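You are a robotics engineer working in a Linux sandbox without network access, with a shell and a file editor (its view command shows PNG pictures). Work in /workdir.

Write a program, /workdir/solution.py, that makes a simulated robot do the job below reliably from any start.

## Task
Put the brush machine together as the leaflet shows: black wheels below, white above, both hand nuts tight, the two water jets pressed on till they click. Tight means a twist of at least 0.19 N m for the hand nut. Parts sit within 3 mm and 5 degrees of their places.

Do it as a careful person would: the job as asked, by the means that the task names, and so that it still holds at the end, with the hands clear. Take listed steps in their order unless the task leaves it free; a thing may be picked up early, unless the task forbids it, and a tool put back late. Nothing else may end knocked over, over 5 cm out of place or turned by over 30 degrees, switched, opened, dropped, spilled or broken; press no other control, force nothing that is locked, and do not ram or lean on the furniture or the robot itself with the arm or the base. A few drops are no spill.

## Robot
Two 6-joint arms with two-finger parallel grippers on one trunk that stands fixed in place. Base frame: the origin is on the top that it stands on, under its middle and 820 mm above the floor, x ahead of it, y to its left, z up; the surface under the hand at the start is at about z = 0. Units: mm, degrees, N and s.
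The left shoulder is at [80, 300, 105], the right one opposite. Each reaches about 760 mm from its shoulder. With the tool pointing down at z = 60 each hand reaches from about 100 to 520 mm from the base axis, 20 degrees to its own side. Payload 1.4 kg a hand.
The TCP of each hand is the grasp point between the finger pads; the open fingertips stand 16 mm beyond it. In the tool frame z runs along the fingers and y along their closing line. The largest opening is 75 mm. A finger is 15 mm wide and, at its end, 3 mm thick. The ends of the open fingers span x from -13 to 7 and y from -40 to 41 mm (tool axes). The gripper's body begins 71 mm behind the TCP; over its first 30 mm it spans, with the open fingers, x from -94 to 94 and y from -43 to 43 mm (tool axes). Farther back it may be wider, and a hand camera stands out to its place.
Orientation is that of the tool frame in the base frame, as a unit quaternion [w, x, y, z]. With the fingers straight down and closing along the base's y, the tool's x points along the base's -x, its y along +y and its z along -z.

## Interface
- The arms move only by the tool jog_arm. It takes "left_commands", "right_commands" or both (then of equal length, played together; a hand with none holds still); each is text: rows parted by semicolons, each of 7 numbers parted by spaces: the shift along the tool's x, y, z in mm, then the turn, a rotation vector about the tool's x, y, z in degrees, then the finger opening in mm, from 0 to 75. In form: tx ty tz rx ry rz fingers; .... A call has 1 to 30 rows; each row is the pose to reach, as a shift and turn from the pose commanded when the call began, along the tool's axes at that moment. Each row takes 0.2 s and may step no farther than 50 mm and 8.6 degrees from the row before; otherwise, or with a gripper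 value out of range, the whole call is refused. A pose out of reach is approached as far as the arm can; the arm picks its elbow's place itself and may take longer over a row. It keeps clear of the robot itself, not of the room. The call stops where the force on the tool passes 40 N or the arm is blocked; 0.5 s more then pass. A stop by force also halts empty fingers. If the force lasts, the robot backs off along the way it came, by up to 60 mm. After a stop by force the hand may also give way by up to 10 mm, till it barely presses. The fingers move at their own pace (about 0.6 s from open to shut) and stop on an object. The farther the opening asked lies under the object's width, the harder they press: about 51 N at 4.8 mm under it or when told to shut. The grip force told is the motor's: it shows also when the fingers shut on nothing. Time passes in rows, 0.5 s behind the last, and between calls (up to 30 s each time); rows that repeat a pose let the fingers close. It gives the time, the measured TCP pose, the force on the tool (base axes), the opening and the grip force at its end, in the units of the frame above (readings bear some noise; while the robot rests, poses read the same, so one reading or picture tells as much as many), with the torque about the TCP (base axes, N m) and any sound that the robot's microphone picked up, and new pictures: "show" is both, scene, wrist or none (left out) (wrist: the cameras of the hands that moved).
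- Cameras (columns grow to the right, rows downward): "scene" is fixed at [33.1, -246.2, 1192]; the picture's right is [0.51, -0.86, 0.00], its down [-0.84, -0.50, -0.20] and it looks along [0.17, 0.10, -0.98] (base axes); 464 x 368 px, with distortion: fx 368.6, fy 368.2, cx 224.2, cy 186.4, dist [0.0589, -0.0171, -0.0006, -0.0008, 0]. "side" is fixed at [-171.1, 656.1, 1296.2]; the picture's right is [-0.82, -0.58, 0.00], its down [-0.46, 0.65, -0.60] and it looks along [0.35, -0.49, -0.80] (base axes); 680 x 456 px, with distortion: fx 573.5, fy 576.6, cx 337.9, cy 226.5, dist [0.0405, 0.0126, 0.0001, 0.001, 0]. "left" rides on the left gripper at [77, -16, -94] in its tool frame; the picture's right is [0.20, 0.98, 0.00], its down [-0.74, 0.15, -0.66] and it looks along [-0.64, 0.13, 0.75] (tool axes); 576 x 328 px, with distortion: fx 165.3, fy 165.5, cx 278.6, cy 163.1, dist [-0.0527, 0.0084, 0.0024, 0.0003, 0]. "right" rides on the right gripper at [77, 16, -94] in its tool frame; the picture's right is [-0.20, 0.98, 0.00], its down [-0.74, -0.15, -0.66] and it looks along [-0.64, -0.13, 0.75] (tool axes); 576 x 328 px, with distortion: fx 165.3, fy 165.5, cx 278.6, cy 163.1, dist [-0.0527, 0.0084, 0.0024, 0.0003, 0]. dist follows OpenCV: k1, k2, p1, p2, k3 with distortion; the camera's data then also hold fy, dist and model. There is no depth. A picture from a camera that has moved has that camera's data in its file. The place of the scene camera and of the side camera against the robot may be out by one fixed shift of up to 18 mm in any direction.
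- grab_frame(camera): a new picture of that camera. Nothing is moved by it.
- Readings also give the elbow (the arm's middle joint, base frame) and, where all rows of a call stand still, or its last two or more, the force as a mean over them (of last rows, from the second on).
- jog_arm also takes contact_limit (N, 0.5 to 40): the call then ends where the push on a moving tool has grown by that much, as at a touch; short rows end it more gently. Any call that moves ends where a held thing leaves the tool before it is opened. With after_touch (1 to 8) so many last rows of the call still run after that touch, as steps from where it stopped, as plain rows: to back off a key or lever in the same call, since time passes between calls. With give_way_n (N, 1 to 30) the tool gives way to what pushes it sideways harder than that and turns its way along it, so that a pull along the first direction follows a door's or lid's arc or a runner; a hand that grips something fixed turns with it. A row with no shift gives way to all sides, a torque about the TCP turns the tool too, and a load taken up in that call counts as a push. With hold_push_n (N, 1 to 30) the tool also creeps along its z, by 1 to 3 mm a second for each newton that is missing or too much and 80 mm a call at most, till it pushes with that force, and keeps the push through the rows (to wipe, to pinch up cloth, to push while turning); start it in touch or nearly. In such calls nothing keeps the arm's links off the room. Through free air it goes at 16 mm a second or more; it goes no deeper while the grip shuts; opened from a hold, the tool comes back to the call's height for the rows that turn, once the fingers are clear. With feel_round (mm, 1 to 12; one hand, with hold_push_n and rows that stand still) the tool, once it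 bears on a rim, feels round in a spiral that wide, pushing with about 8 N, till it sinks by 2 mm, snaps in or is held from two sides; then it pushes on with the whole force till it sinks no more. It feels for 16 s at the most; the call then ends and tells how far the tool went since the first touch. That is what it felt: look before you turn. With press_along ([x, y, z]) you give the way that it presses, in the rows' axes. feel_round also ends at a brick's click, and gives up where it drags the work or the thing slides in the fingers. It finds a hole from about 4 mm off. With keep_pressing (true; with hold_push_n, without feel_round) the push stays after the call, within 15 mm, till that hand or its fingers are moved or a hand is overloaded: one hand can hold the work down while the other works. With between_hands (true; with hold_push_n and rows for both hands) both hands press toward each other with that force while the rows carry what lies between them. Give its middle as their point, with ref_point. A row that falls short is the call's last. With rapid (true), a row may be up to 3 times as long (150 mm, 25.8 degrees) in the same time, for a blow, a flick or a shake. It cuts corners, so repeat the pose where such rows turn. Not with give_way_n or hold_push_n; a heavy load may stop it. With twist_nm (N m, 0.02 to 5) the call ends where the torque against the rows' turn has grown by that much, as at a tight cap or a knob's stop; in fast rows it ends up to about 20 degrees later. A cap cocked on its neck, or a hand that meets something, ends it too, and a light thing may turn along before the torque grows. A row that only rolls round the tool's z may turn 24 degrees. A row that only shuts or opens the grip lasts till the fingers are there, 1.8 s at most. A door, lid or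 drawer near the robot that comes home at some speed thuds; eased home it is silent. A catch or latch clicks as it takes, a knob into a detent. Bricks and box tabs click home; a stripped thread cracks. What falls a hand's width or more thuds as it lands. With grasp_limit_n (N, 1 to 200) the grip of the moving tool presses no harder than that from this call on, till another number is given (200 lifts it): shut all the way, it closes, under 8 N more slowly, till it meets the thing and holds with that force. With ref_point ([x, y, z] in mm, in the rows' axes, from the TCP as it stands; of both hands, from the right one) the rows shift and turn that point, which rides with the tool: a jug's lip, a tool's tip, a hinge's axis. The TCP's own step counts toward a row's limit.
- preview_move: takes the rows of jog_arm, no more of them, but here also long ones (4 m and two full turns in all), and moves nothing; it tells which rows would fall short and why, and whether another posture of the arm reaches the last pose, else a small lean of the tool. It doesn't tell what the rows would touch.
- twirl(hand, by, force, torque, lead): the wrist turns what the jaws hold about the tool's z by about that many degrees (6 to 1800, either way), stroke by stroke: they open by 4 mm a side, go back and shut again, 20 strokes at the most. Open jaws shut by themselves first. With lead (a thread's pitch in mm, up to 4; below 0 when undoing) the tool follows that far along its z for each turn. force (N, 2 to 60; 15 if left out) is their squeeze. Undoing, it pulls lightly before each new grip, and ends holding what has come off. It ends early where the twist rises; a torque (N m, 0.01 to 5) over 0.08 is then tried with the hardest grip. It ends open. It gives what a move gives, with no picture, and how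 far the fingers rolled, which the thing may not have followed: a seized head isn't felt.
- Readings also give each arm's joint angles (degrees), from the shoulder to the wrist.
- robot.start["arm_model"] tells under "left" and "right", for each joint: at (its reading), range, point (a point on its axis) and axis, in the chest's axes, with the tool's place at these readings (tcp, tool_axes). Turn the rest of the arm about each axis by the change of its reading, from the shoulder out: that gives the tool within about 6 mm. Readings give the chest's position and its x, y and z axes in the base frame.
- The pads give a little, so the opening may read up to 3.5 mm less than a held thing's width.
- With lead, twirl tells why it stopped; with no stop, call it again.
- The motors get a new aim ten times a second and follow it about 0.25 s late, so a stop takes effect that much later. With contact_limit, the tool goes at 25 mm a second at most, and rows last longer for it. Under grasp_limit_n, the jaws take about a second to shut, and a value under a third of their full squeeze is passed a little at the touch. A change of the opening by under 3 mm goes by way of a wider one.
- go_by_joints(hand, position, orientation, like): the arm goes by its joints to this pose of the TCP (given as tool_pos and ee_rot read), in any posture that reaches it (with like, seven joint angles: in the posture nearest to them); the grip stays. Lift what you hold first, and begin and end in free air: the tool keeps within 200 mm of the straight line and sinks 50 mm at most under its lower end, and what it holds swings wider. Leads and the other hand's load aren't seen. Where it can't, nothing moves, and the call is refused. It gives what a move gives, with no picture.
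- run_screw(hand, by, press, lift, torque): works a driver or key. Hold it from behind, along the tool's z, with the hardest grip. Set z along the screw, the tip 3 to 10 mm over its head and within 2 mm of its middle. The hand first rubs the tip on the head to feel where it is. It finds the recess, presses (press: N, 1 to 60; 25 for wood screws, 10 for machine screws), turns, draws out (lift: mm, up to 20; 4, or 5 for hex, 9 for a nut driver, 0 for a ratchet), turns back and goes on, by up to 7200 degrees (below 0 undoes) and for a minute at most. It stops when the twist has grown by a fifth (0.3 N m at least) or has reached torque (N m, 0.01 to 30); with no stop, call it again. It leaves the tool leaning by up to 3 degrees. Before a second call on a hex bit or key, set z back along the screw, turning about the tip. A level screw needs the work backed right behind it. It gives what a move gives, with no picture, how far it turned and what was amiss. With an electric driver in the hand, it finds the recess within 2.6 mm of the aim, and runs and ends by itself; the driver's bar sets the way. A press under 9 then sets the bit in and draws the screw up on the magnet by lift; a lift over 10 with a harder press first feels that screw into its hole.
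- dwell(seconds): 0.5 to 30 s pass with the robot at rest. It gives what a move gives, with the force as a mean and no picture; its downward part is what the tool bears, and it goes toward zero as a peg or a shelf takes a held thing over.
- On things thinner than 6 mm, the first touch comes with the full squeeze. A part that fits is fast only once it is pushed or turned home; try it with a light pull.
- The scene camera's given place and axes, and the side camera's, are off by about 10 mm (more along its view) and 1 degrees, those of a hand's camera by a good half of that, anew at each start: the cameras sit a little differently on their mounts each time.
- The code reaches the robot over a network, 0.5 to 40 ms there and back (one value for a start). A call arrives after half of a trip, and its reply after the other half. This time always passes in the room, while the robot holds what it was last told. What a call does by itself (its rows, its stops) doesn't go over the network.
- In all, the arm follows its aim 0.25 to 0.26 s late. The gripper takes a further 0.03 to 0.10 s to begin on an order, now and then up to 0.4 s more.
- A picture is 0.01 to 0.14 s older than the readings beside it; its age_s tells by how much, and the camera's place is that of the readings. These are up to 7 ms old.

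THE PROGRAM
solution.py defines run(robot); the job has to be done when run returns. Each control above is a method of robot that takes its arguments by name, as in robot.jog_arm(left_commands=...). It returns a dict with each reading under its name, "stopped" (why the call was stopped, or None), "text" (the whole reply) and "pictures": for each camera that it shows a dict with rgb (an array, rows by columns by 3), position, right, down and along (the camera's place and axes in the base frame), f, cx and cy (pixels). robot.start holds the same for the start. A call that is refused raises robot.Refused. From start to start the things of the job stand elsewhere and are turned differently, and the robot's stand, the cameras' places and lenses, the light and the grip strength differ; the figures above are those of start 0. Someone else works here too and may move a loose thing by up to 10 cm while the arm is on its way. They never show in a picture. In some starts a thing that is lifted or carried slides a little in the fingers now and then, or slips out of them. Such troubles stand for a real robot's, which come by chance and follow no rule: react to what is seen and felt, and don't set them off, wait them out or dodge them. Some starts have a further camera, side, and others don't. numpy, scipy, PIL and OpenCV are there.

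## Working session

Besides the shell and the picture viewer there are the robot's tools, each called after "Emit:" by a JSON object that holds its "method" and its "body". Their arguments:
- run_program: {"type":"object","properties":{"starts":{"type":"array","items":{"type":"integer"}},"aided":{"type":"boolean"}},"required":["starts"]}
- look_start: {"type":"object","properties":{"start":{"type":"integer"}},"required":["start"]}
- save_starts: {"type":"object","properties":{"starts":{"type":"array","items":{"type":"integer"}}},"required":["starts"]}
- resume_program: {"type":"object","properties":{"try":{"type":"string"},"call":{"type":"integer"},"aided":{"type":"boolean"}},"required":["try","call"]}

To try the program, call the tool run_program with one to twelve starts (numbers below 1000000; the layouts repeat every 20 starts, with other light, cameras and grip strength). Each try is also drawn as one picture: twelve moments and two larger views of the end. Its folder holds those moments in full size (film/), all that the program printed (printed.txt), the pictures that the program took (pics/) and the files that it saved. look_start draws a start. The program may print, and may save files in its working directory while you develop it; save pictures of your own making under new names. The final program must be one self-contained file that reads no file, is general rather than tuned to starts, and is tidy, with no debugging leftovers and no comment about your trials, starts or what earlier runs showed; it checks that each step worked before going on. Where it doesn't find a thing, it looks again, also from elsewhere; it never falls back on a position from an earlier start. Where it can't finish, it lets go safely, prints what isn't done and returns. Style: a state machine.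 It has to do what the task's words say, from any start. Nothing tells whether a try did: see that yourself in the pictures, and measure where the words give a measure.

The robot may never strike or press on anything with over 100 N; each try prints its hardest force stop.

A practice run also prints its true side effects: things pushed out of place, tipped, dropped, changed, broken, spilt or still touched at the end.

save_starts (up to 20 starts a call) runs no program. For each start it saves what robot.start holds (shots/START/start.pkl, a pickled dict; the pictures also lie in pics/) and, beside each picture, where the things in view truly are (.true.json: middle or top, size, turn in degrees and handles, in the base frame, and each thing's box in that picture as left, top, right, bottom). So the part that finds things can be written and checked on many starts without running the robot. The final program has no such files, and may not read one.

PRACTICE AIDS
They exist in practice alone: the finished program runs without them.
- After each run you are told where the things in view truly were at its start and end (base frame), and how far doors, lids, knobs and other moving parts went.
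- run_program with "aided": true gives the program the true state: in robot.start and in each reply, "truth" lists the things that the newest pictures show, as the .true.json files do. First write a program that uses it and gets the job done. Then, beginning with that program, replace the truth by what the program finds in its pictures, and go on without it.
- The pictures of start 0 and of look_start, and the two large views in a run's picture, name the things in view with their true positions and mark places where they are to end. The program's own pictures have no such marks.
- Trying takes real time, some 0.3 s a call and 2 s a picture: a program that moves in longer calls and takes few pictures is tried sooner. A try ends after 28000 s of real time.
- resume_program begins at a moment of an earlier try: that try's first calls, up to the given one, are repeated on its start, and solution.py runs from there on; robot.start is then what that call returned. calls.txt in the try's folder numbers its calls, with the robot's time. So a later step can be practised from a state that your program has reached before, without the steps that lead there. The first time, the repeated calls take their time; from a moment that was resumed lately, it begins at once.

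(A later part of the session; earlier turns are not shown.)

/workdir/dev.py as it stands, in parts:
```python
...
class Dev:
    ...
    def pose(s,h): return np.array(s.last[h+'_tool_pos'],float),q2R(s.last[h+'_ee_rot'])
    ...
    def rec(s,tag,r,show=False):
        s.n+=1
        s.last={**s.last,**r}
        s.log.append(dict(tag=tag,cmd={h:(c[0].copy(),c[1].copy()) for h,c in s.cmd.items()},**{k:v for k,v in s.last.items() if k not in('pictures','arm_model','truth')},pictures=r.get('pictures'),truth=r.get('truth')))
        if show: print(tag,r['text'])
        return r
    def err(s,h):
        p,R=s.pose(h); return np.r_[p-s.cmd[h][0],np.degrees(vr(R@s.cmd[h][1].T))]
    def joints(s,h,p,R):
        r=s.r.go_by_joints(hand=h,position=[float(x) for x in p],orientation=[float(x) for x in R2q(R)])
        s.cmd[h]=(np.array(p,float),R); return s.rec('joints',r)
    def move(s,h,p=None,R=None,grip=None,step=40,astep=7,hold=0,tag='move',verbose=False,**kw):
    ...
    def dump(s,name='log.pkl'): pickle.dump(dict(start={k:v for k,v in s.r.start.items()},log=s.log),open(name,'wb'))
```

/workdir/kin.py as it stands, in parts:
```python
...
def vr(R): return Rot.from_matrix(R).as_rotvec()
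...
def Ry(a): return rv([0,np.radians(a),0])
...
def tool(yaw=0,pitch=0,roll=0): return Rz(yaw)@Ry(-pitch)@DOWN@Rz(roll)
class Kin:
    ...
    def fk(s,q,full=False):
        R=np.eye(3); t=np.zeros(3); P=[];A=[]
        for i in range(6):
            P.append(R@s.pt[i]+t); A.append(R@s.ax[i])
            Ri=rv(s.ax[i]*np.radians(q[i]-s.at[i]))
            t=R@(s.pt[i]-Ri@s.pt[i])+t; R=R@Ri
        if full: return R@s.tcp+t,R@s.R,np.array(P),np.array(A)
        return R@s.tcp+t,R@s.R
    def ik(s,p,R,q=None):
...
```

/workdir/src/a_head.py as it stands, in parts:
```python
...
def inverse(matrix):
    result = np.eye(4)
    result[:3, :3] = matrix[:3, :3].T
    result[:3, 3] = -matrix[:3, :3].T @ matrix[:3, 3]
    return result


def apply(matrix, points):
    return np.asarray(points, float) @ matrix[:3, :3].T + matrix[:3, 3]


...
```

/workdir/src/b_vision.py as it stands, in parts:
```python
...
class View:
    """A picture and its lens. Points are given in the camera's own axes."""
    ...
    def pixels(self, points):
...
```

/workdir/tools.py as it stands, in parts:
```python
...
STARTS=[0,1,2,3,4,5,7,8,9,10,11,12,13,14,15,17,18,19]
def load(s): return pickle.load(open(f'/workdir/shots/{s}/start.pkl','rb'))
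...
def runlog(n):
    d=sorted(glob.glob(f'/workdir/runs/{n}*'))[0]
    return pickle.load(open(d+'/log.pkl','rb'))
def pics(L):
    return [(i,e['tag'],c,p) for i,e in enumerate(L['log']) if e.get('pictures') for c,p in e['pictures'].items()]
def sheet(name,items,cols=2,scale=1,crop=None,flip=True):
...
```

```bash
cd /workdir; cat > reach.py <<'E'
from tools import *
from kin import *
np.set_printoptions(precision=0,suppress=True,linewidth=200)
S=load(0); K={h:Kin(S,h) for h in ('left','right')}
def best(h,p,R):
    b=(None,-99)
    for seed in ([0,30,80,60,90,0],[0,30,80,0,40,80],[0,30,80,0,140,-80]):
        seed=np.array(seed,float); seed[0]=np.degrees(np.arctan2(p[1]-K[h].pt[0][1],p[0]-60))
        r=K[h].ik(np.array(p,float),R,seed)
        if r[1]>b[1]: b=r
    return b
if __name__=='__main__':
    print('guard: roll, tilt, s -> margins pick, pick lifted, above, seated')
    for yaw in (90,-90):
      for t in (-60,-45,-30,0,20,30,40,50,60,75,90):
        row=[]
        for s in (-105,-60,0,60,105):
            R=tool(yaw,t)
            row.append([int(best('right',p,R)[1]) for p in ((519,-466+s,115),(519,-466+s,160),(428,-166+s,245),(428,-166+s,186))])
        print(yaw,t,row)
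    print('nut strokes')
    for y in (-241,-91):
      for z in (240,212):
        for t in (20,25,30,35,40):
            ok=[a for a in range(-90,130,5) if best('right',(354,y,z),tool(a,t))[1]>3]
            print(y,z,t,(ok[0],ok[-1]) if ok else None)
    print('ring', [(t,int(best('right',(354,y,265),tool(a,t))[1])) for y,a in ((-241,11),(-91,35)) for t in (25,30,35,40)])
    for t in (20,25,30,35,40):
        print('max radius',t,[max(r for r in range(300,800,10) if best('right',(60+r,-300,z),tool(0,t))[1]>5) for z in (30,50,100,150)])
E
python3 reach.py
```

```text
guard: roll, tilt, s -> margins pick, pick lifted, above, seated
90 -60 [[3, 3, -43, -27], [13, 13, -99, -39], [23, 14, -99, -99], [6, -2, -99, -99], [-6, -17, -99, -99]]
90 -45 [[7, 7, -38, -18], [14, 14, -99, -29], [18, 7, -99, -99], [8, -3, -99, -99], [0, -13, -99, -99]]
90 -30 [[7, -2, -39, -13], [13, 0, -99, -21], [10, -2, -99, -99], [5, -7, -99, -99], [0, -15, -99, -99]]
90 0 [[-99, -99, -99, -7], [-99, -99, -99, -9], [-99, -99, -99, -15], [-7, -99, -99, -99], [-5, -99, -99, -99]]
90 20 [[-99, -99, -99, -7], [-99, -99, -99, -5], [-99, -99, -99, -3], [-99, -99, -99, -4], [-99, -99, -99, -10]]
90 30 [[-99, -99, -36, -8], [-99, -99, -27, -3], [-99, -99, -24, 0], [-99, -99, -99, 3], [-99, -99, -99, 4]]
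90 40 [[-99, -99, -34, -10], [-99, -99, -24, -3], [-99, -99, -14, 4], [-99, -99, -8, 11], [-99, -99, -7, 14]]
90 50 [[-99, -99, -36, -14], [-99, -99, -23, -5], [-99, -99, -9, 7], [-99, -99, 1, 18], [-99, -99, 8, 24]]
90 60 [[-99, -99, -41, -21], [-48, -99, -26, -9], [-99, -99, -7, 8], [-99, -99, 10, 25], [-99, -99, 21, 32]]
90 75 [[-99, -99, -57, -40], [-43, -99, -42, -26], [-39, -39, -10, 3], [-34, -34, 14, 14], [-30, -30, 18, 18]]
90 90 [[-99, -99, -22, -22], [-99, -99, -16, -16], [-99, -99, -7, -7], [-99, -99, 2, 2], [-99, -28, 9, 9]]
-90 -60 [[-99, -99, -28, -14], [-99, -99, -17, -3], [-99, -99, 0, 12], [-99, -99, 17, 19], [-99, -99, 6, 6]]
-90 -45 [[-99, -99, -23, -8], [-99, -99, -15, 0], [-99, -99, -3, 10], [-99, -99, 6, 18], [-99, -99, 8, 8]]
-90 -30 [[-99, -99, -23, -5], [-99, -99, -16, 0], [-99, -99, -9, 5], [-99, -99, -4, 11], [-99, -99, -1, 7]]
-90 0 [[-99, -99, -32, -6], [-99, -99, -35, -7], [-99, -99, -99, -8], [-99, -99, -99, -11], [-14, -99, -99, -18]]
-90 20 [[-99, -99, -99, -11], [-99, -99, -99, -15], [-99, -99, -99, -24], [-5, -99, -99, -99], [-5, -99, -99, -99]]
-90 30 [[-99, -99, -99, -15], [-99, -99, -99, -22], [0, -99, -99, -99], [0, -99, -99, -99], [-4, -99, -99, -99]]
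-90 40 [[8, -99, -99, -20], [11, -99, -99, -29], [8, -99, -99, -99], [2, -99, -99, -99], [-4, -99, -99, -99]]
-90 50 [[25, 8, -99, -27], [22, 7, -99, -39], [14, 0, -99, -99], [3, -13, -99, -99], [-6, -99, -99, -99]]
-90 60 [[32, 28, -99, -36], [30, 21, -99, -52], [19, 7, -99, -99], [2, -11, -50, -50], [-11, -99, -53, -53]]
-90 75 [[18, 18, -31, -31], [15, 15, -36, -36], [13, 13, -42, -42], [-9, -23, -47, -47], [-35, -99, -50, -50]]
-90 90 [[10, 10, -29, -29], [5, 5, -99, -82], [-2, -2, -99, -99], [-9, -9, -99, -99], [-14, -14, -99, -99]]
nut strokes
-241 240 20 (-10, 35)
-241 240 25 (-30, 50)
-241 240 30 (-40, 60)
-241 240 35 (-40, 65)
-241 240 40 (-45, 70)
-241 212 20 (-40, 60)
-241 212 25 (-45, 70)
-241 212 30 (-50, 70)
-241 212 35 (-50, 75)
-241 212 40 (-55, 75)
-91 240 20 None
-91 240 25 (0, 70)
-91 240 30 (-10, 80)
-91 240 35 (-15, 90)
-91 240 40 (-20, 90)
-91 212 20 (-5, 75)
-91 212 25 (-15, 90)
-91 212 30 (-25, 95)
-91 212 35 (-25, 95)
-91 212 40 (-30, 100)
ring [(25, 5), (30, 11), (35, 17), (40, 24), (25, 2), (30, 10), (35, 18), (40, 26)]
max radius 20 [550, 540, 520, 480]
max radius 25 [570, 560, 540, 510]
max radius 30 [590, 580, 560, 530]
max radius 35 [610, 610, 590, 560]
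max radius 40 [630, 630, 610, 580]
```

```bash
cd /workdir; cat > reach2.py <<'E'
from reach import *
print('left arm, guard')
for yaw,sg in ((-90,1),(90,-1)):
  for t in (30,45,60,75,90):
    R=tool(yaw,sg*t); row=[]
    for s,hh in ((108,108),(110,80)):
        row.append([int(best('left',(428,-166+s,z+hh),R)[1]) for z in (142,82)])
    print(yaw,sg*t,row,best('left',(428,-58,250),R)[0])
print('right camera-up')
for t in (20,25,30,35,40,45,50):
    d=min(71*np.cos(np.radians(t))-94*np.sin(np.radians(t)),60)
    print(t,round(d),[[int(best('right',(428,-166+s,249-dd),Ry(-rho)@tool(-90,-t))[1]) for rho,dd in ((0,0),(0,d),(5,0))] for s in (40,70,100)],best('right',(428,-96,249),tool(-90,-t))[0],
      [[int(best('right',(519,-466-s,z),tool(90,-t))[1]) for z in (127,170)] for s in (40,70,100)])
print('left jets')
for t in (15,20,25,30,35):
    print(t,[[int(best('left',(278,y,z),tool(yaw,t))[1]) for yaw in (-90,-66,-45,-20)] for y in (-134,-198) for z in (150,)])
E
python3 reach2.py; python3 -c "
from tools import *
L=runlog('004_start1'); 
it=[(t,p['rgb']) for i,t,c,p in pics(L) if t in ('b10','b11','m1','b7','lb1','lb2')]
it=[(t,(255*(im/255)**.6).astype(np.uint8)) for t,im in it]
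sheet('a.png',it,2,1.5)
"
```

```text
left arm, guard
-90 30 [[-99, -99], [-99, -99]] None
-90 45 [[-99, 21], [2, 30]] None
-90 60 [[33, 41], [41, 41]] [ 33.  30.  53.  54.  43. -38.]
-90 75 [[30, 30], [30, 30]] [ 30.  19.  81.  18.  33. -25.]
-90 90 [[25, 25], [25, 25]] [ 28.  17. 101. -28.  28.  -0.]
90 -30 [[-99, -8], [-8, -8]] None
90 -45 [[-10, -10], [-10, -10]] [ 30.  29.  60.  65.  52. 129.]
90 -60 [[-18, -18], [-17, -17]] [ 28.  21.  82.  38.  40. 136.]
90 -75 [[-34, -34], [-34, -34]] [ 27.  19. 100.   2.  30. 153.]
90 -90 [[-61, -61], [-61, -61]] [ 28.  25. 112. -47.  28. 180.]
right camera-up
20 35 [[-15, -3, -6], [-15, -3, -5], [-16, -2, -6]] [ 16.  33.  38. 104.  71. 107.] [[1, -99], [0, -99], [-8, -99]]
25 25 [[-11, -3, -3], [-9, -1, -1], [-9, 0, 0]] [ 14.  29.  46.  98.  66. 106.] [[6, -99], [5, -99], [4, -99]]
30 14 [[-7, -3, 0], [-5, 0, 2], [-3, 1, 4]] [ 13.  26.  53.  93.  61. 105.] [[10, -4], [11, -4], [7, -99]]
35 4 [[-4, -2, 3], [0, 0, 6], [1, 3, 9]] [ 11.  24.  59.  89.  56. 104.] [[14, 1], [12, 3], [8, 3]]
40 -6 [[0, -2, 6], [3, 1, 10], [6, 5, 9]] [ 10.  23.  64.  85.  51. 103.] [[17, 6], [12, 9], [8, 8]]
45 -16 [[2, -2, 8], [7, 2, 13], [9, 7, 9]] [  9.  21.  69.  81.  46. 102.] [[17, 10], [12, 12], [8, 8]]
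50 -26 [[4, -1, 11], [10, 4, 16], [9, 9, 9]] [  7.  20.  74.  77.  41. 102.] [[18, 14], [12, 12], [7, 7]]
left jets
15 [[-99, -99, -99, -99], [-99, -99, -99, -99]]
20 [[-2, 5, 2, -99], [-99, -99, -99, -99]]
25 [[14, 19, 17, 5], [-99, -99, -99, -99]]
30 [[25, 30, 28, 15], [-99, -99, -99, -99]]
35 [[34, 40, 37, 24], [22, 29, 23, -99]]
```

View /workdir/tmp/a.png

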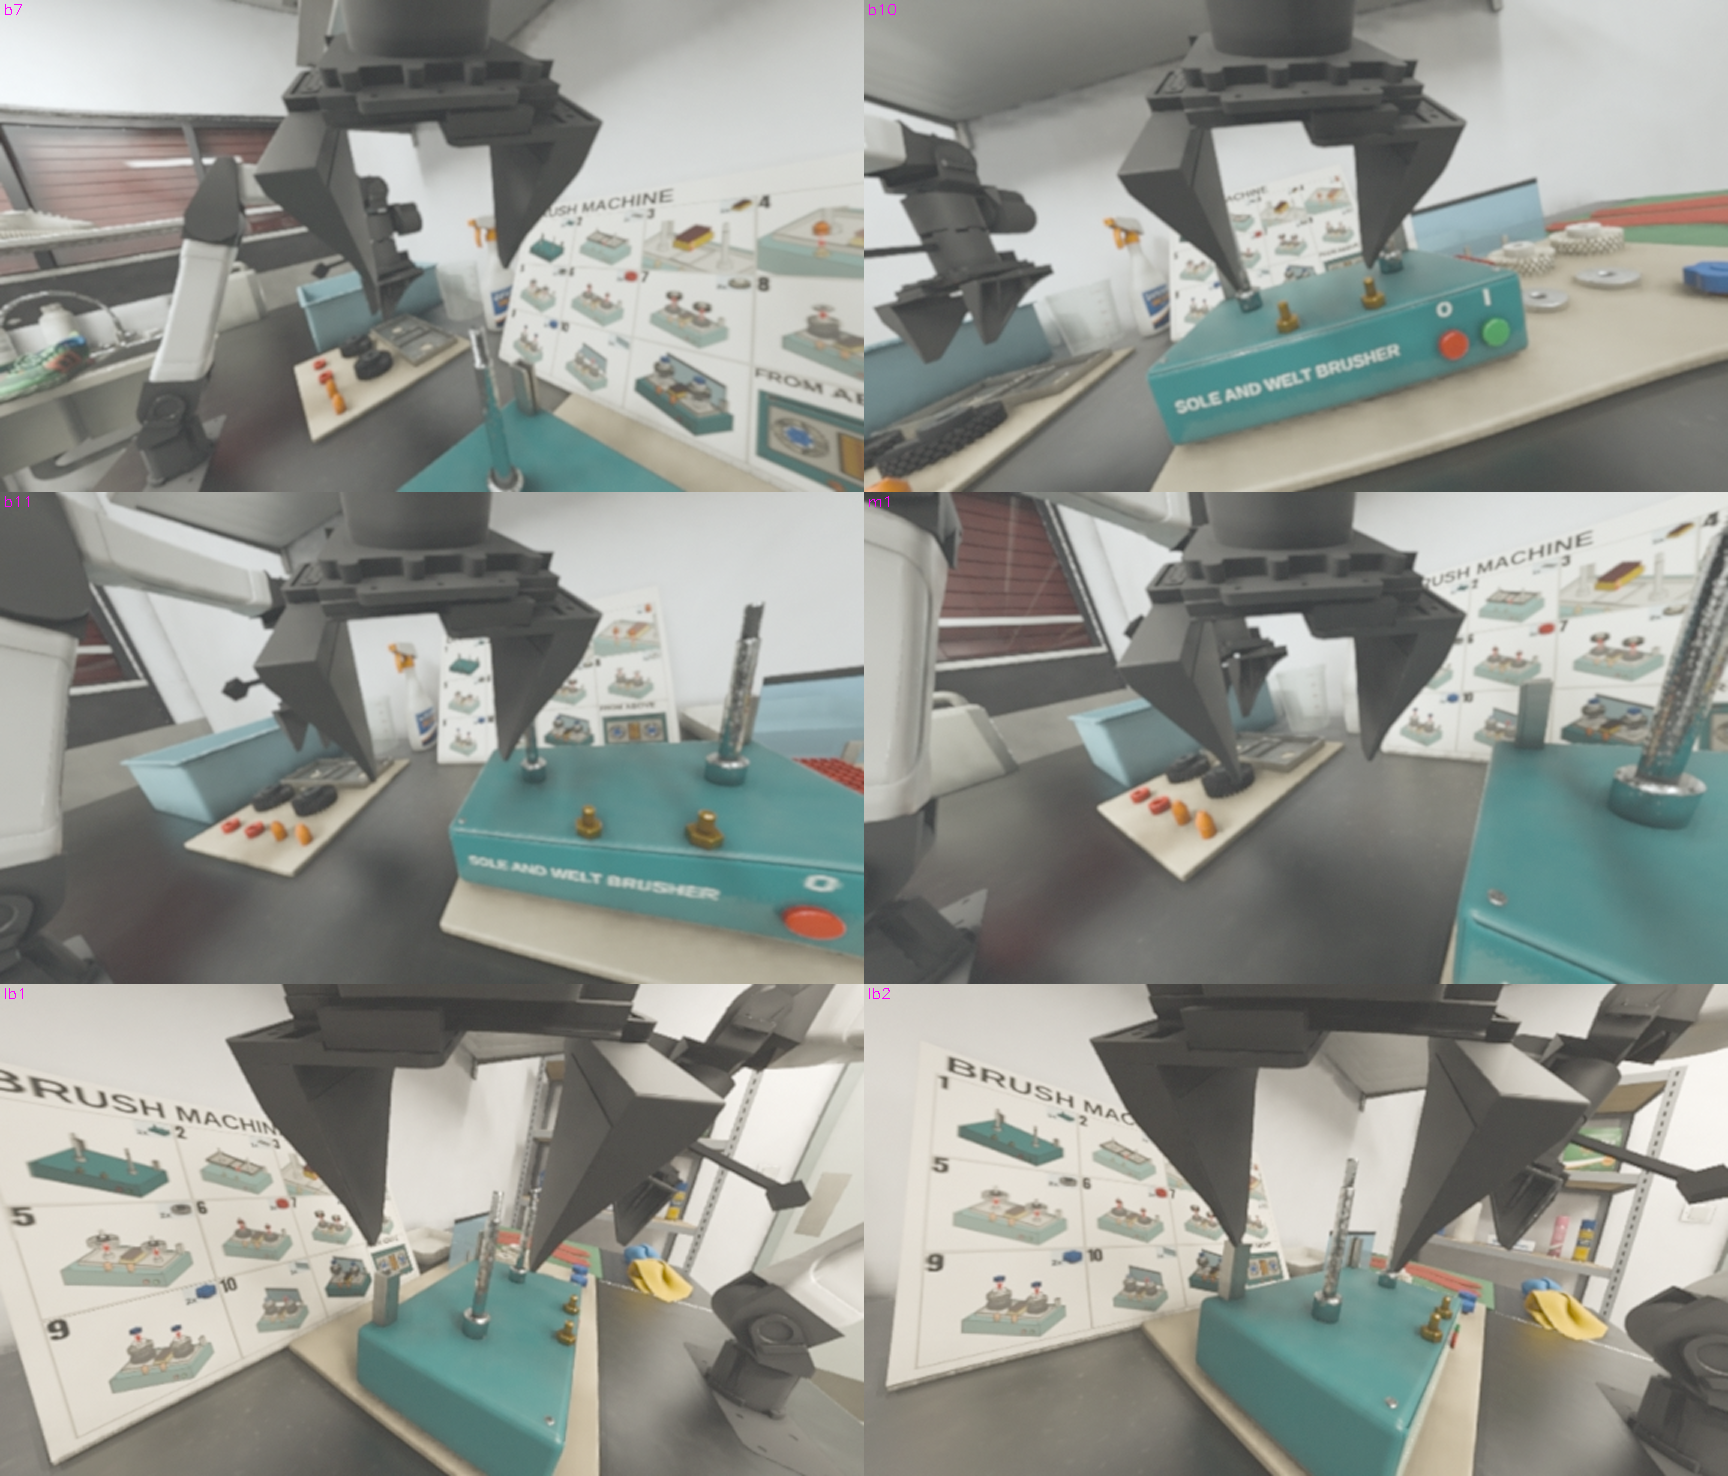

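```bash
cd /workdir; cat > exp4.py <<'E'
def run(robot):
    D=Dev(robot); rng=np.random.default_rng(0)
    try:
        h='right'; K=D.K[h]
        p=D.cmd[h][0]
        if p[0]>300: D.move(h,[410,-330,140],tool(0,5))
        else: D.move(h,p+[0,0,30])
        D.move(h,[330,-420,240],tool(0,30))
        def rows(qs,tag):
            p0,R0=D.cmd[h]; out=[]
            for q in qs:
                p,R=K.fk(q); out.append(' '.join('%.3f'%x for x in np.r_[R0.T@(p-p0),np.degrees(vr(R0.T@R)),75]))
            r=robot.jog_arm(right_commands='; '.join(out)); D.cmd[h]=(p,R); D.rec(tag,r)
            if r['stopped']: print(r['stopped'])
        for p,R in (([350,-241,275],tool(10,32)),([330,-450,95],tool(-25,30))):
            p=np.array(p,float)
            if p[2]<200: D.move(h,[330,-420,240],tool(0,30))
            D.move(h,p,R); D.joints(h,p,R); q0,_=K.ik(p,R,D.q(h))
            band=np.array([.5,-1,1,1,.7,.7])
            for m in 'ABCDE':
                E=[]
                for k in range(9):
                    q=q0+rng.uniform(-.6,.6,6)
                    if m=='A': qs=[q+band*a*(-1)**i for i,a in enumerate(np.linspace(2.2,.6,9))]+[q]
                    if m=='B': qs=[q+band*a*(-1)**i for i,a in enumerate(np.linspace(1.6,.5,9)) for _ in (0,1)]+[q]
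                    if m=='C': qs=[q+band*a for a in (3,3,1.5,0,0)]
                    if m=='D': qs=[q+band*a for a in (-3,-3,-1.5,0,0)]
                    if m=='E': qs=[q+band*a for a in (3,3,2.5,2,1.5,1,.5,0)]
                    rows(qs,m); qq,_=K.ik(*D.pose(h),q); E.append(np.r_[qq-q,D.err(h)[:3]])
                E=np.array(E); print(m,E.mean(0).round(2).tolist(),E.std(0).round(2).tolist())
    finally: D.dump()
E
cat kin.py dev.py exp4.py > solution.py
```

```text
(no output)
```

Emit:
{"method": "run_program", "body": {"starts": [1,4,10], "aided": true}}

```text
start 1: the program ran to its end; ended at 226 s after 97 calls; force stops 0; side effects: none; picture: runs/005_start1/film.png
truly, at the start (base frame, mm): brush machine base middle [354.0, -166.0, 113.0], turned -90.0 degrees; splash pan middle [470.0, 346.0, 21.0], turned -87.0 degrees; sole brush middle [424.0, -361.0, 30.0], turned -90.0 degrees; splash guard middle [519.0, -466.0, 70.0], turned -90.0 degrees; black brush wheel middle [353.0, 405.0, 29.0], turned -87.0 degrees; spacer ring middle [270.0, 400.0, 19.0], turned -87.0 degrees; white brush wheel middle [429.0, -449.0, 29.0], turned -90.0 degrees; clamp disc middle [331.0, -376.0, 17.0], turned -90.0 degrees; black brush wheel middle [360.0, 285.0, 29.0], turned -87.0 degrees; spacer ring middle [273.0, 330.0, 19.0], turned -87.0 degrees; white brush wheel middle [429.0, -554.0, 29.0], turned -90.0 degrees; clamp disc middle [331.0, -456.0, 17.0], turned -90.0 degrees; hand nut middle [267.0, -476.0, 23.0], turned -90.0 degrees; water jet middle [277.0, 265.0, 27.0], turned -87.0 degrees; hand nut middle [267.0, -556.0, 23.0], turned -90.0 degrees; water jet middle [280.0, 210.0, 27.0], turned -87.0 degrees
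truly, at the end (base frame, mm): brush machine base middle [354.0, -166.0, 113.0], turned -90.0 degrees; splash pan middle [470.0, 346.0, 21.0], turned -87.0 degrees; sole brush middle [424.0, -361.0, 30.0], turned -90.0 degrees; splash guard middle [519.0, -466.0, 70.0], turned -90.0 degrees; black brush wheel middle [353.0, 405.0, 29.0], turned -87.0 degrees; spacer ring middle [270.0, 400.0, 19.0], turned -87.0 degrees; white brush wheel middle [429.0, -449.0, 29.0], turned -90.0 degrees; clamp disc middle [331.0, -376.0, 17.0], turned -90.0 degrees; black brush wheel middle [360.0, 285.0, 29.0], turned -87.0 degrees; spacer ring middle [273.0, 330.0, 19.0], turned -87.0 degrees; white brush wheel middle [429.0, -554.0, 29.0], turned -90.0 degrees; clamp disc middle [331.0, -456.0, 17.0], turned -90.0 degrees; hand nut middle [267.0, -476.0, 23.0], turned -90.0 degrees; water jet middle [277.0, 265.0, 27.0], turned -87.0 degrees; hand nut middle [267.0, -556.0, 23.0], turned -90.0 degrees; water jet middle [280.0, 210.0, 27.0], turned -87.0 degrees
A [0.04, -0.03, 0.11, 0.22, 0.07, 0.01, -1.09, -0.23, -0.82] [0.1, 0.15, 0.22, 0.25, 0.17, 0.16, 1.13, 0.54, 1.49]
B [0.03, 0.13, 0.02, 0.05, 0.06, 0.04, 0.15, 0.04, -0.81] [0.07, 0.14, 0.25, 0.19, 0.07, 0.07, 0.74, 0.45, 0.81]
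C [0.48, -0.47, 0.99, 1.05, 0.72, 0.69, -7.18, -0.65, -4.51] [0.21, 0.2, 0.35, 0.2, 0.19, 0.18, 0.64, 0.75, 0.82]
D [-0.4, 0.77, -0.74, -0.96, -0.58, -0.67, 7.27, 0.6, 1.67] [0.13, 0.24, 0.39, 0.33, 0.13, 0.12, 0.6, 0.55, 0.75]
E [0.62, -0.55, 1.04, 1.08, 0.81, 0.72, -7.73, -0.3, -4.44] [0.2, 0.14, 0.3, 0.15, 0.21, 0.14, 0.4, 0.59, 0.73]
A [-0.05, -0.12, 0.32, 0.24, 0.14, 0.01, -2.42, 0.6, -1.55] [0.18, 0.22, 0.4, 0.21, 0.14, 0.12, 1.59, 1.08, 2.03]
B [0.01, -0.02, 0.24, 0.07, 0.07, 0.02, -1.3, 0.61, -1.39] [0.15, 0.13, 0.24, 0.21, 0.11, 0.13, 0.4, 0.83, 0.96]
C [0.52, -0.77, 1.32, 0.92, 0.77, 0.6, -8.11, 5.68, -4.98] [0.11, 0.13, 0.11, 0.16, 0.1, 0.13, 0.48, 0.53, 0.48]
D [-0.48, 0.74, -0.73, -1.0, -0.63, -0.64, 5.75, -4.75, 1.91] [0.18, 0.24, 0.29, 0.23, 0.21, 0.19, 0.69, 0.64, 0.53]
E [0.42, -0.66, 1.21, 0.99, 0.71, 0.53, -8.1, 5.27, -5.03] [0.11, 0.22, 0.17, 0.08, 0.12, 0.14, 0.69, 0.54, 0.24]

start 4: the program ran to its end; ended at 228 s after 97 calls; force stops 0; side effects: none; picture: runs/005_start4/film.png
truly, at the start (base frame, mm): brush machine base middle [354.0, -166.0, 113.0], turned -90.0 degrees; splash pan middle [443.0, 335.0, 21.0], turned -90.0 degrees; sole brush middle [424.0, -361.0, 30.0], turned -90.0 degrees; splash guard middle [519.0, -466.0, 70.0], turned -90.0 degrees; black brush wheel middle [331.0, 401.0, 29.0], turned -90.0 degrees; spacer ring middle [247.0, 401.0, 19.0], turned -90.0 degrees; white brush wheel middle [429.0, -449.0, 29.0], turned -90.0 degrees; clamp disc middle [331.0, -376.0, 17.0], turned -90.0 degrees; black brush wheel middle [330.0, 281.0, 29.0], turned -90.0 degrees; spacer ring middle [246.0, 331.0, 19.0], turned -90.0 degrees; white brush wheel middle [429.0, -554.0, 29.0], turned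 -90.0 degrees; clamp disc middle [331.0, -456.0, 17.0], turned -90.0 degrees; hand nut middle [267.0, -476.0, 23.0], turned -90.0 degrees; water jet middle [245.0, 266.0, 27.0], turned -90.0 degrees; hand nut middle [267.0, -556.0, 23.0], turned -90.0 degrees; water jet middle [245.0, 211.0, 27.0], turned -90.0 degrees
truly, at the end (base frame, mm): brush machine base middle [354.0, -166.0, 113.0], turned -90.0 degrees; splash pan middle [443.0, 335.0, 21.0], turned -90.0 degrees; sole brush middle [424.0, -361.0, 30.0], turned -90.0 degrees; splash guard middle [519.0, -466.0, 70.0], turned -90.0 degrees; black brush wheel middle [331.0, 401.0, 29.0], turned -90.0 degrees; spacer ring middle [247.0, 401.0, 19.0], turned -90.0 degrees; white brush wheel middle [429.0, -449.0, 29.0], turned -90.0 degrees; clamp disc middle [331.0, -376.0, 17.0], turned -90.0 degrees; black brush wheel middle [330.0, 281.0, 29.0], turned -90.0 degrees; spacer ring middle [246.0, 331.0, 19.0], turned -90.0 degrees; white brush wheel middle [429.0, -554.0, 29.0], turned -90.0 degrees; clamp disc middle [331.0, -456.0, 17.0], turned -90.0 degrees; hand nut middle [267.0, -476.0, 23.0], turned -90.0 degrees; water jet middle [245.0, 266.0, 27.0], turned -90.0 degrees; hand nut middle [267.0, -556.0, 23.0], turned -90.0 degrees; water jet middle [245.0, 211.0, 27.0], turned -90.0 degrees
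A [0.01, -0.11, 0.2, 0.24, 0.11, -0.0, -1.5, -0.58, -0.9] [0.07, 0.25, 0.21, 0.37, 0.22, 0.16, 1.47, 0.7, 1.41]
B [0.01, 0.12, 0.05, 0.0, -0.0, -0.05, 0.27, 0.05, -0.88] [0.09, 0.08, 0.11, 0.11, 0.12, 0.11, 0.48, 0.34, 0.29]
C [0.43, -0.47, 0.82, 1.03, 0.66, 0.67, -6.83, -0.62, -3.65] [0.13, 0.17, 0.23, 0.14, 0.13, 0.11, 0.66, 0.36, 0.47]
D [-0.38, 0.79, -0.78, -0.88, -0.65, -0.52, 7.04, 0.97, 1.65] [0.06, 0.16, 0.25, 0.18, 0.12, 0.12, 0.41, 0.34, 0.34]
E [0.54, -0.58, 0.91, 1.15, 0.74, 0.74, -7.81, -0.48, -3.72] [0.08, 0.07, 0.09, 0.09, 0.11, 0.15, 0.28, 0.27, 0.33]
A [0.1, -0.17, 0.46, 0.32, 0.09, 0.09, -2.83, 1.97, -2.24] [0.09, 0.16, 0.27, 0.24, 0.13, 0.13, 1.1, 1.07, 1.57]
B [0.02, 0.13, 0.22, -0.0, 0.06, -0.02, -0.97, 0.43, -1.94] [0.06, 0.12, 0.13, 0.06, 0.1, 0.08, 0.55, 0.47, 0.59]
C [0.47, -0.78, 1.23, 0.87, 0.85, 0.59, -7.8, 4.96, -4.41] [0.14, 0.15, 0.2, 0.18, 0.18, 0.18, 0.38, 0.4, 0.29]
D [-0.44, 0.85, -0.73, -0.96, -0.74, -0.65, 5.9, -4.27, 1.35] [0.1, 0.06, 0.15, 0.19, 0.15, 0.19, 0.31, 0.45, 0.46]
E [0.43, -0.67, 1.06, 1.05, 0.73, 0.65, -7.66, 5.13, -4.23] [0.09, 0.13, 0.17, 0.13, 0.11, 0.09, 0.4, 0.32, 0.35]

start 10: the program ran to its end; ended at 226 s after 97 calls; force stops 0; side effects: none; picture: runs/005_start10/film.png
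truly, at the start (base frame, mm): brush machine base middle [354.0, -166.0, 113.0], turned -90.0 degrees; splash pan middle [473.0, 339.0, 21.0], turned -93.0 degrees; sole brush middle [424.0, -361.0, 30.0], turned -90.0 degrees; splash guard middle [519.0, -466.0, 70.0], turned -90.0 degrees; black brush wheel middle [364.0, 410.0, 29.0], turned -93.0 degrees; spacer ring middle [280.0, 415.0, 19.0], turned -93.0 degrees; white brush wheel middle [429.0, -449.0, 29.0], turned -90.0 degrees; clamp disc middle [331.0, -376.0, 17.0], turned -90.0 degrees; black brush wheel middle [357.0, 290.0, 29.0], turned -93.0 degrees; spacer ring middle [276.0, 345.0, 19.0], turned -93.0 degrees; white brush wheel middle [429.0, -554.0, 29.0], turned -90.0 degrees; clamp disc middle [331.0, -456.0, 17.0], turned -90.0 degrees; hand nut middle [267.0, -476.0, 23.0], turned -90.0 degrees; water jet middle [273.0, 280.0, 27.0], turned -93.0 degrees; hand nut middle [267.0, -556.0, 23.0], turned -90.0 degrees; water jet middle [270.0, 225.0, 27.0], turned -93.0 degrees
truly, at the end (base frame, mm): brush machine base middle [354.0, -166.0, 113.0], turned -90.0 degrees; splash pan middle [473.0, 339.0, 21.0], turned -93.0 degrees; sole brush middle [424.0, -361.0, 30.0], turned -90.0 degrees; splash guard middle [519.0, -466.0, 70.0], turned -90.0 degrees; black brush wheel middle [364.0, 410.0, 29.0], turned -93.0 degrees; spacer ring middle [280.0, 415.0, 19.0], turned -93.0 degrees; white brush wheel middle [429.0, -449.0, 29.0], turned -90.0 degrees; clamp disc middle [331.0, -376.0, 17.0], turned -90.0 degrees; black brush wheel middle [357.0, 290.0, 29.0], turned -93.0 degrees; spacer ring middle [276.0, 345.0, 19.0], turned -93.0 degrees; white brush wheel middle [429.0,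 -554.0, 29.0], turned -90.0 degrees; clamp disc middle [331.0, -456.0, 17.0], turned -90.0 degrees; hand nut middle [267.0, -476.0, 23.0], turned -90.0 degrees; water jet middle [273.0, 280.0, 27.0], turned -93.0 degrees; hand nut middle [267.0, -556.0, 23.0], turned -90.0 degrees; water jet middle [270.0, 225.0, 27.0], turned -93.0 degrees
A [0.01, -0.23, 0.34, 0.16, 0.05, 0.05, -1.79, -0.44, -0.92] [0.14, 0.18, 0.32, 0.3, 0.14, 0.27, 1.28, 0.75, 1.76]
B [-0.01, 0.07, 0.23, -0.05, -0.04, -0.04, 0.04, 0.04, -1.51] [0.1, 0.16, 0.12, 0.14, 0.14, 0.13, 0.7, 0.37, 0.37]
C [0.51, -0.46, 0.85, 1.16, 0.61, 0.8, -7.45, -0.14, -4.04] [0.13, 0.15, 0.22, 0.18, 0.15, 0.11, 0.41, 0.35, 0.44]
D [-0.3, 0.93, -0.85, -0.88, -0.57, -0.59, 7.51, 1.21, 1.39] [0.13, 0.23, 0.3, 0.2, 0.17, 0.07, 0.74, 0.44, 0.5]
E [0.58, -0.49, 0.79, 1.22, 0.74, 0.82, -7.69, -0.2, -3.62] [0.09, 0.1, 0.17, 0.12, 0.17, 0.13, 0.16, 0.34, 0.52]
A [0.06, -0.15, 0.49, 0.17, 0.18, 0.12, -2.64, 1.38, -2.35] [0.11, 0.18, 0.39, 0.29, 0.17, 0.24, 1.37, 1.15, 1.71]
B [-0.02, 0.12, 0.18, 0.01, 0.02, -0.04, -0.91, 0.27, -1.68] [0.09, 0.18, 0.17, 0.08, 0.08, 0.09, 0.74, 0.43, 0.82]
C [0.49, -0.74, 1.04, 1.14, 0.69, 0.7, -7.68, 5.64, -3.9] [0.16, 0.14, 0.16, 0.15, 0.19, 0.15, 0.43, 0.51, 0.24]
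D [-0.56, 1.06, -0.89, -1.01, -0.68, -0.82, 6.17, -5.58, 1.22] [0.18, 0.17, 0.19, 0.14, 0.21, 0.17, 0.61, 0.45, 0.49]
E [0.48, -0.61, 1.13, 0.99, 0.68, 0.74, -7.52, 5.57, -4.77] [0.15, 0.12, 0.14, 0.11, 0.2, 0.16, 0.4, 0.51, 0.55]
```

```bash
cd /workdir; cat > stiff.py <<'E'
from tools import *
from kin import *
np.set_printoptions(precision=2,suppress=True,linewidth=200)
for s in (1,4,10):
    L=pickle.load(open(f'runs/005_start{s}/log.pkl','rb')); K=Kin(L['start'],'right'); X=[];Y=[]
    for e in L['log'][5:50]:
        if len(e['tag'])>1: continue
        q=np.array(e['right_joint angles'])[[0,1,3,4,5,6]]; qc,_=K.ik(*e['cmd']['right'],q); p,R,P,A=K.fk(q,True)
        tau=np.cross(A,(p-P)/1000)@np.array(e['right_ft_force'])+A@np.array(e['right_wrist_torque'])
        X.append(np.radians(q-qc)); Y.append(tau)
    X=np.array(X);Y=np.array(Y)
    print(s,[np.polyfit(X[:,j],Y[:,j],1).round(2).tolist() for j in range(6)],[round(np.corrcoef(X[:,j],Y[:,j])[0,1],2) for j in range(6)])
    print([ (Y[i:i+9].mean(0)).round(2).tolist() for i in (9,18,27,36)])
E
python3 stiff.py; python3 -c "
from tools import *
it=[]
for s in STARTS:
    p=load(s)['pictures']; it.append((s,p['left']['rgb']))
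sheet('a.png',it,4,.8)
"
```

```text
1 [[34.81, -0.07], [-60.44, 0.36], [102.16, 0.25], [69.07, 0.04], [-15.21, 0.04], [7.88, -0.01]] [np.float64(0.74), np.float64(-0.83), np.float64(0.89), np.float64(0.93), np.float64(-0.79), np.float64(0.85)]
[[0.04, 0.34, 0.53, 0.27, -0.02, 0.01], [0.29, 0.85, 1.77, 1.15, -0.16, 0.08], [-0.34, -0.51, -1.36, -1.04, 0.18, -0.09], [0.29, 0.84, 1.94, 1.34, -0.18, 0.11]]
4 [[52.37, -0.09], [-50.97, 0.27], [108.28, 0.28], [65.44, -0.02], [-18.51, 0.03], [10.49, -0.02]] [np.float64(0.87), np.float64(-0.85), np.float64(0.93), np.float64(0.91), np.float64(-0.87), np.float64(0.9)]
[[0.09, 0.37, 0.69, 0.4, -0.04, 0.01], [0.24, 0.58, 1.28, 0.88, -0.14, 0.09], [-0.41, -0.38, -1.16, -0.94, 0.21, -0.11], [0.44, 0.74, 1.83, 1.32, -0.25, 0.11]]
10 [[34.58, -0.04], [-54.71, 0.2], [115.6, 0.04], [64.81, 0.12], [-14.87, -0.0], [8.32, -0.01]] [np.float64(0.77), np.float64(-0.9), np.float64(0.95), np.float64(0.91), np.float64(-0.8), np.float64(0.92)]
[[0.03, 0.26, 0.76, 0.55, -0.03, 0.01], [0.14, 0.59, 1.44, 1.02, -0.09, 0.08], [-0.25, -0.56, -1.38, -1.04, 0.12, -0.1], [0.33, 0.84, 1.99, 1.4, -0.2, 0.1]]
```

View /workdir/tmp/a.png

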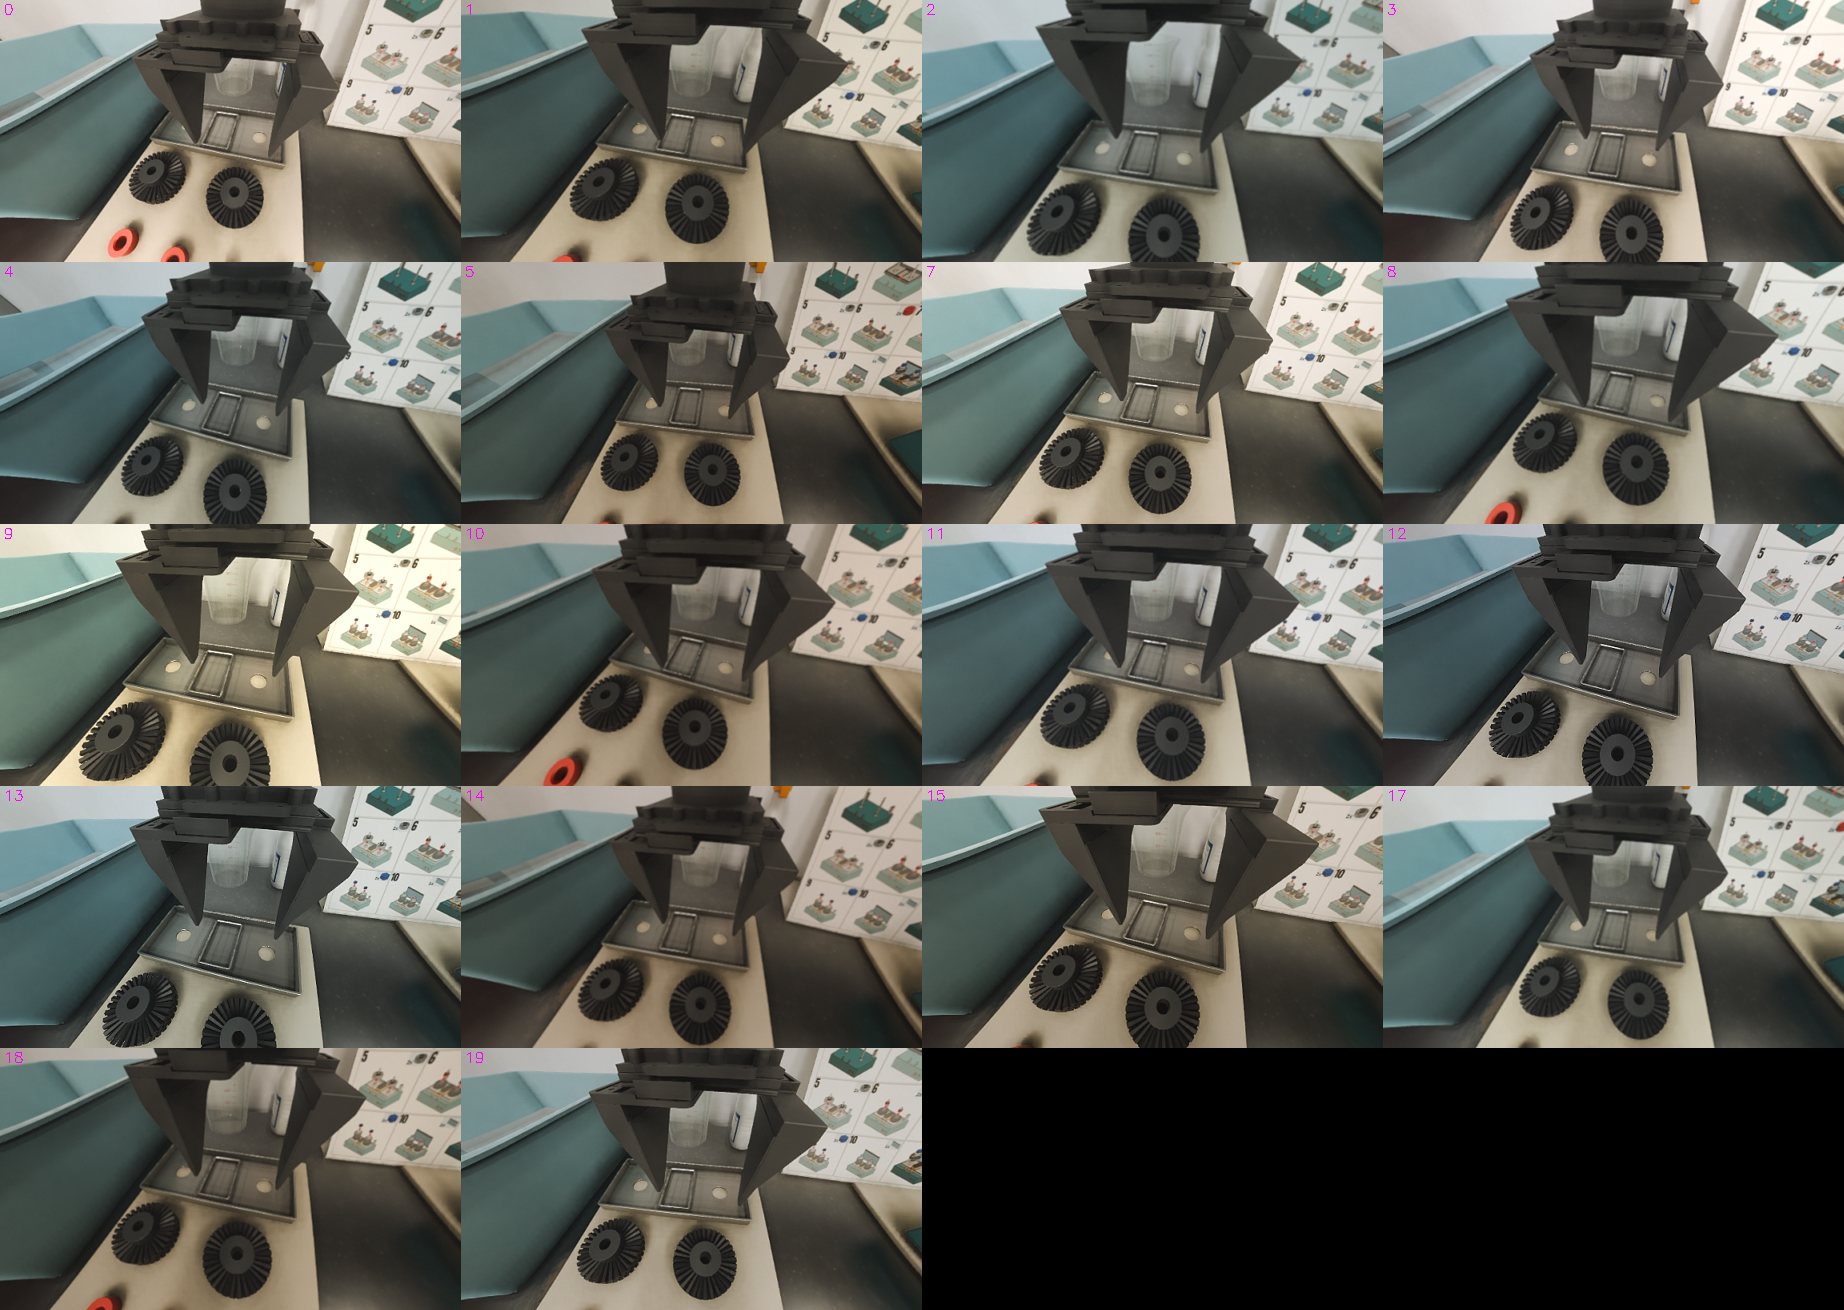

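```bash
cd /workdir; cat > bin.py <<'E'
from models import *
data=pickle.load(open('tmp/cams.pkl','rb')); it=[]
for c in data:
    if c['s'] in (1,10) and c['t'] in ('lv2','lv4','m1'):
        v=View(c['p']); C=inverse(c['T']@pose(c['x'][:3],c['x'][3:])@c['M']); im=cv2.resize(c['p']['rgb'],None,fx=1.5,fy=1.5)
        for y,z,col in ((480,0,(255,0,0)),(520,0,(255,128,0)),(480,100,(255,0,255)),(480,150,(255,255,0)),(450,150,(0,255,0))):
            for x in range(100,700,25):
                P=apply(C,[x,y,z])
                if P[2]>20: cv2.circle(im,tuple((v.pixels(P)*1.5).astype(int)),3 if x%100==0 else 1,col,-1)
        it.append((c['t'],im))
sheet('a.png',it,2)
E
python3 bin.py
```

```text
(no output)
```

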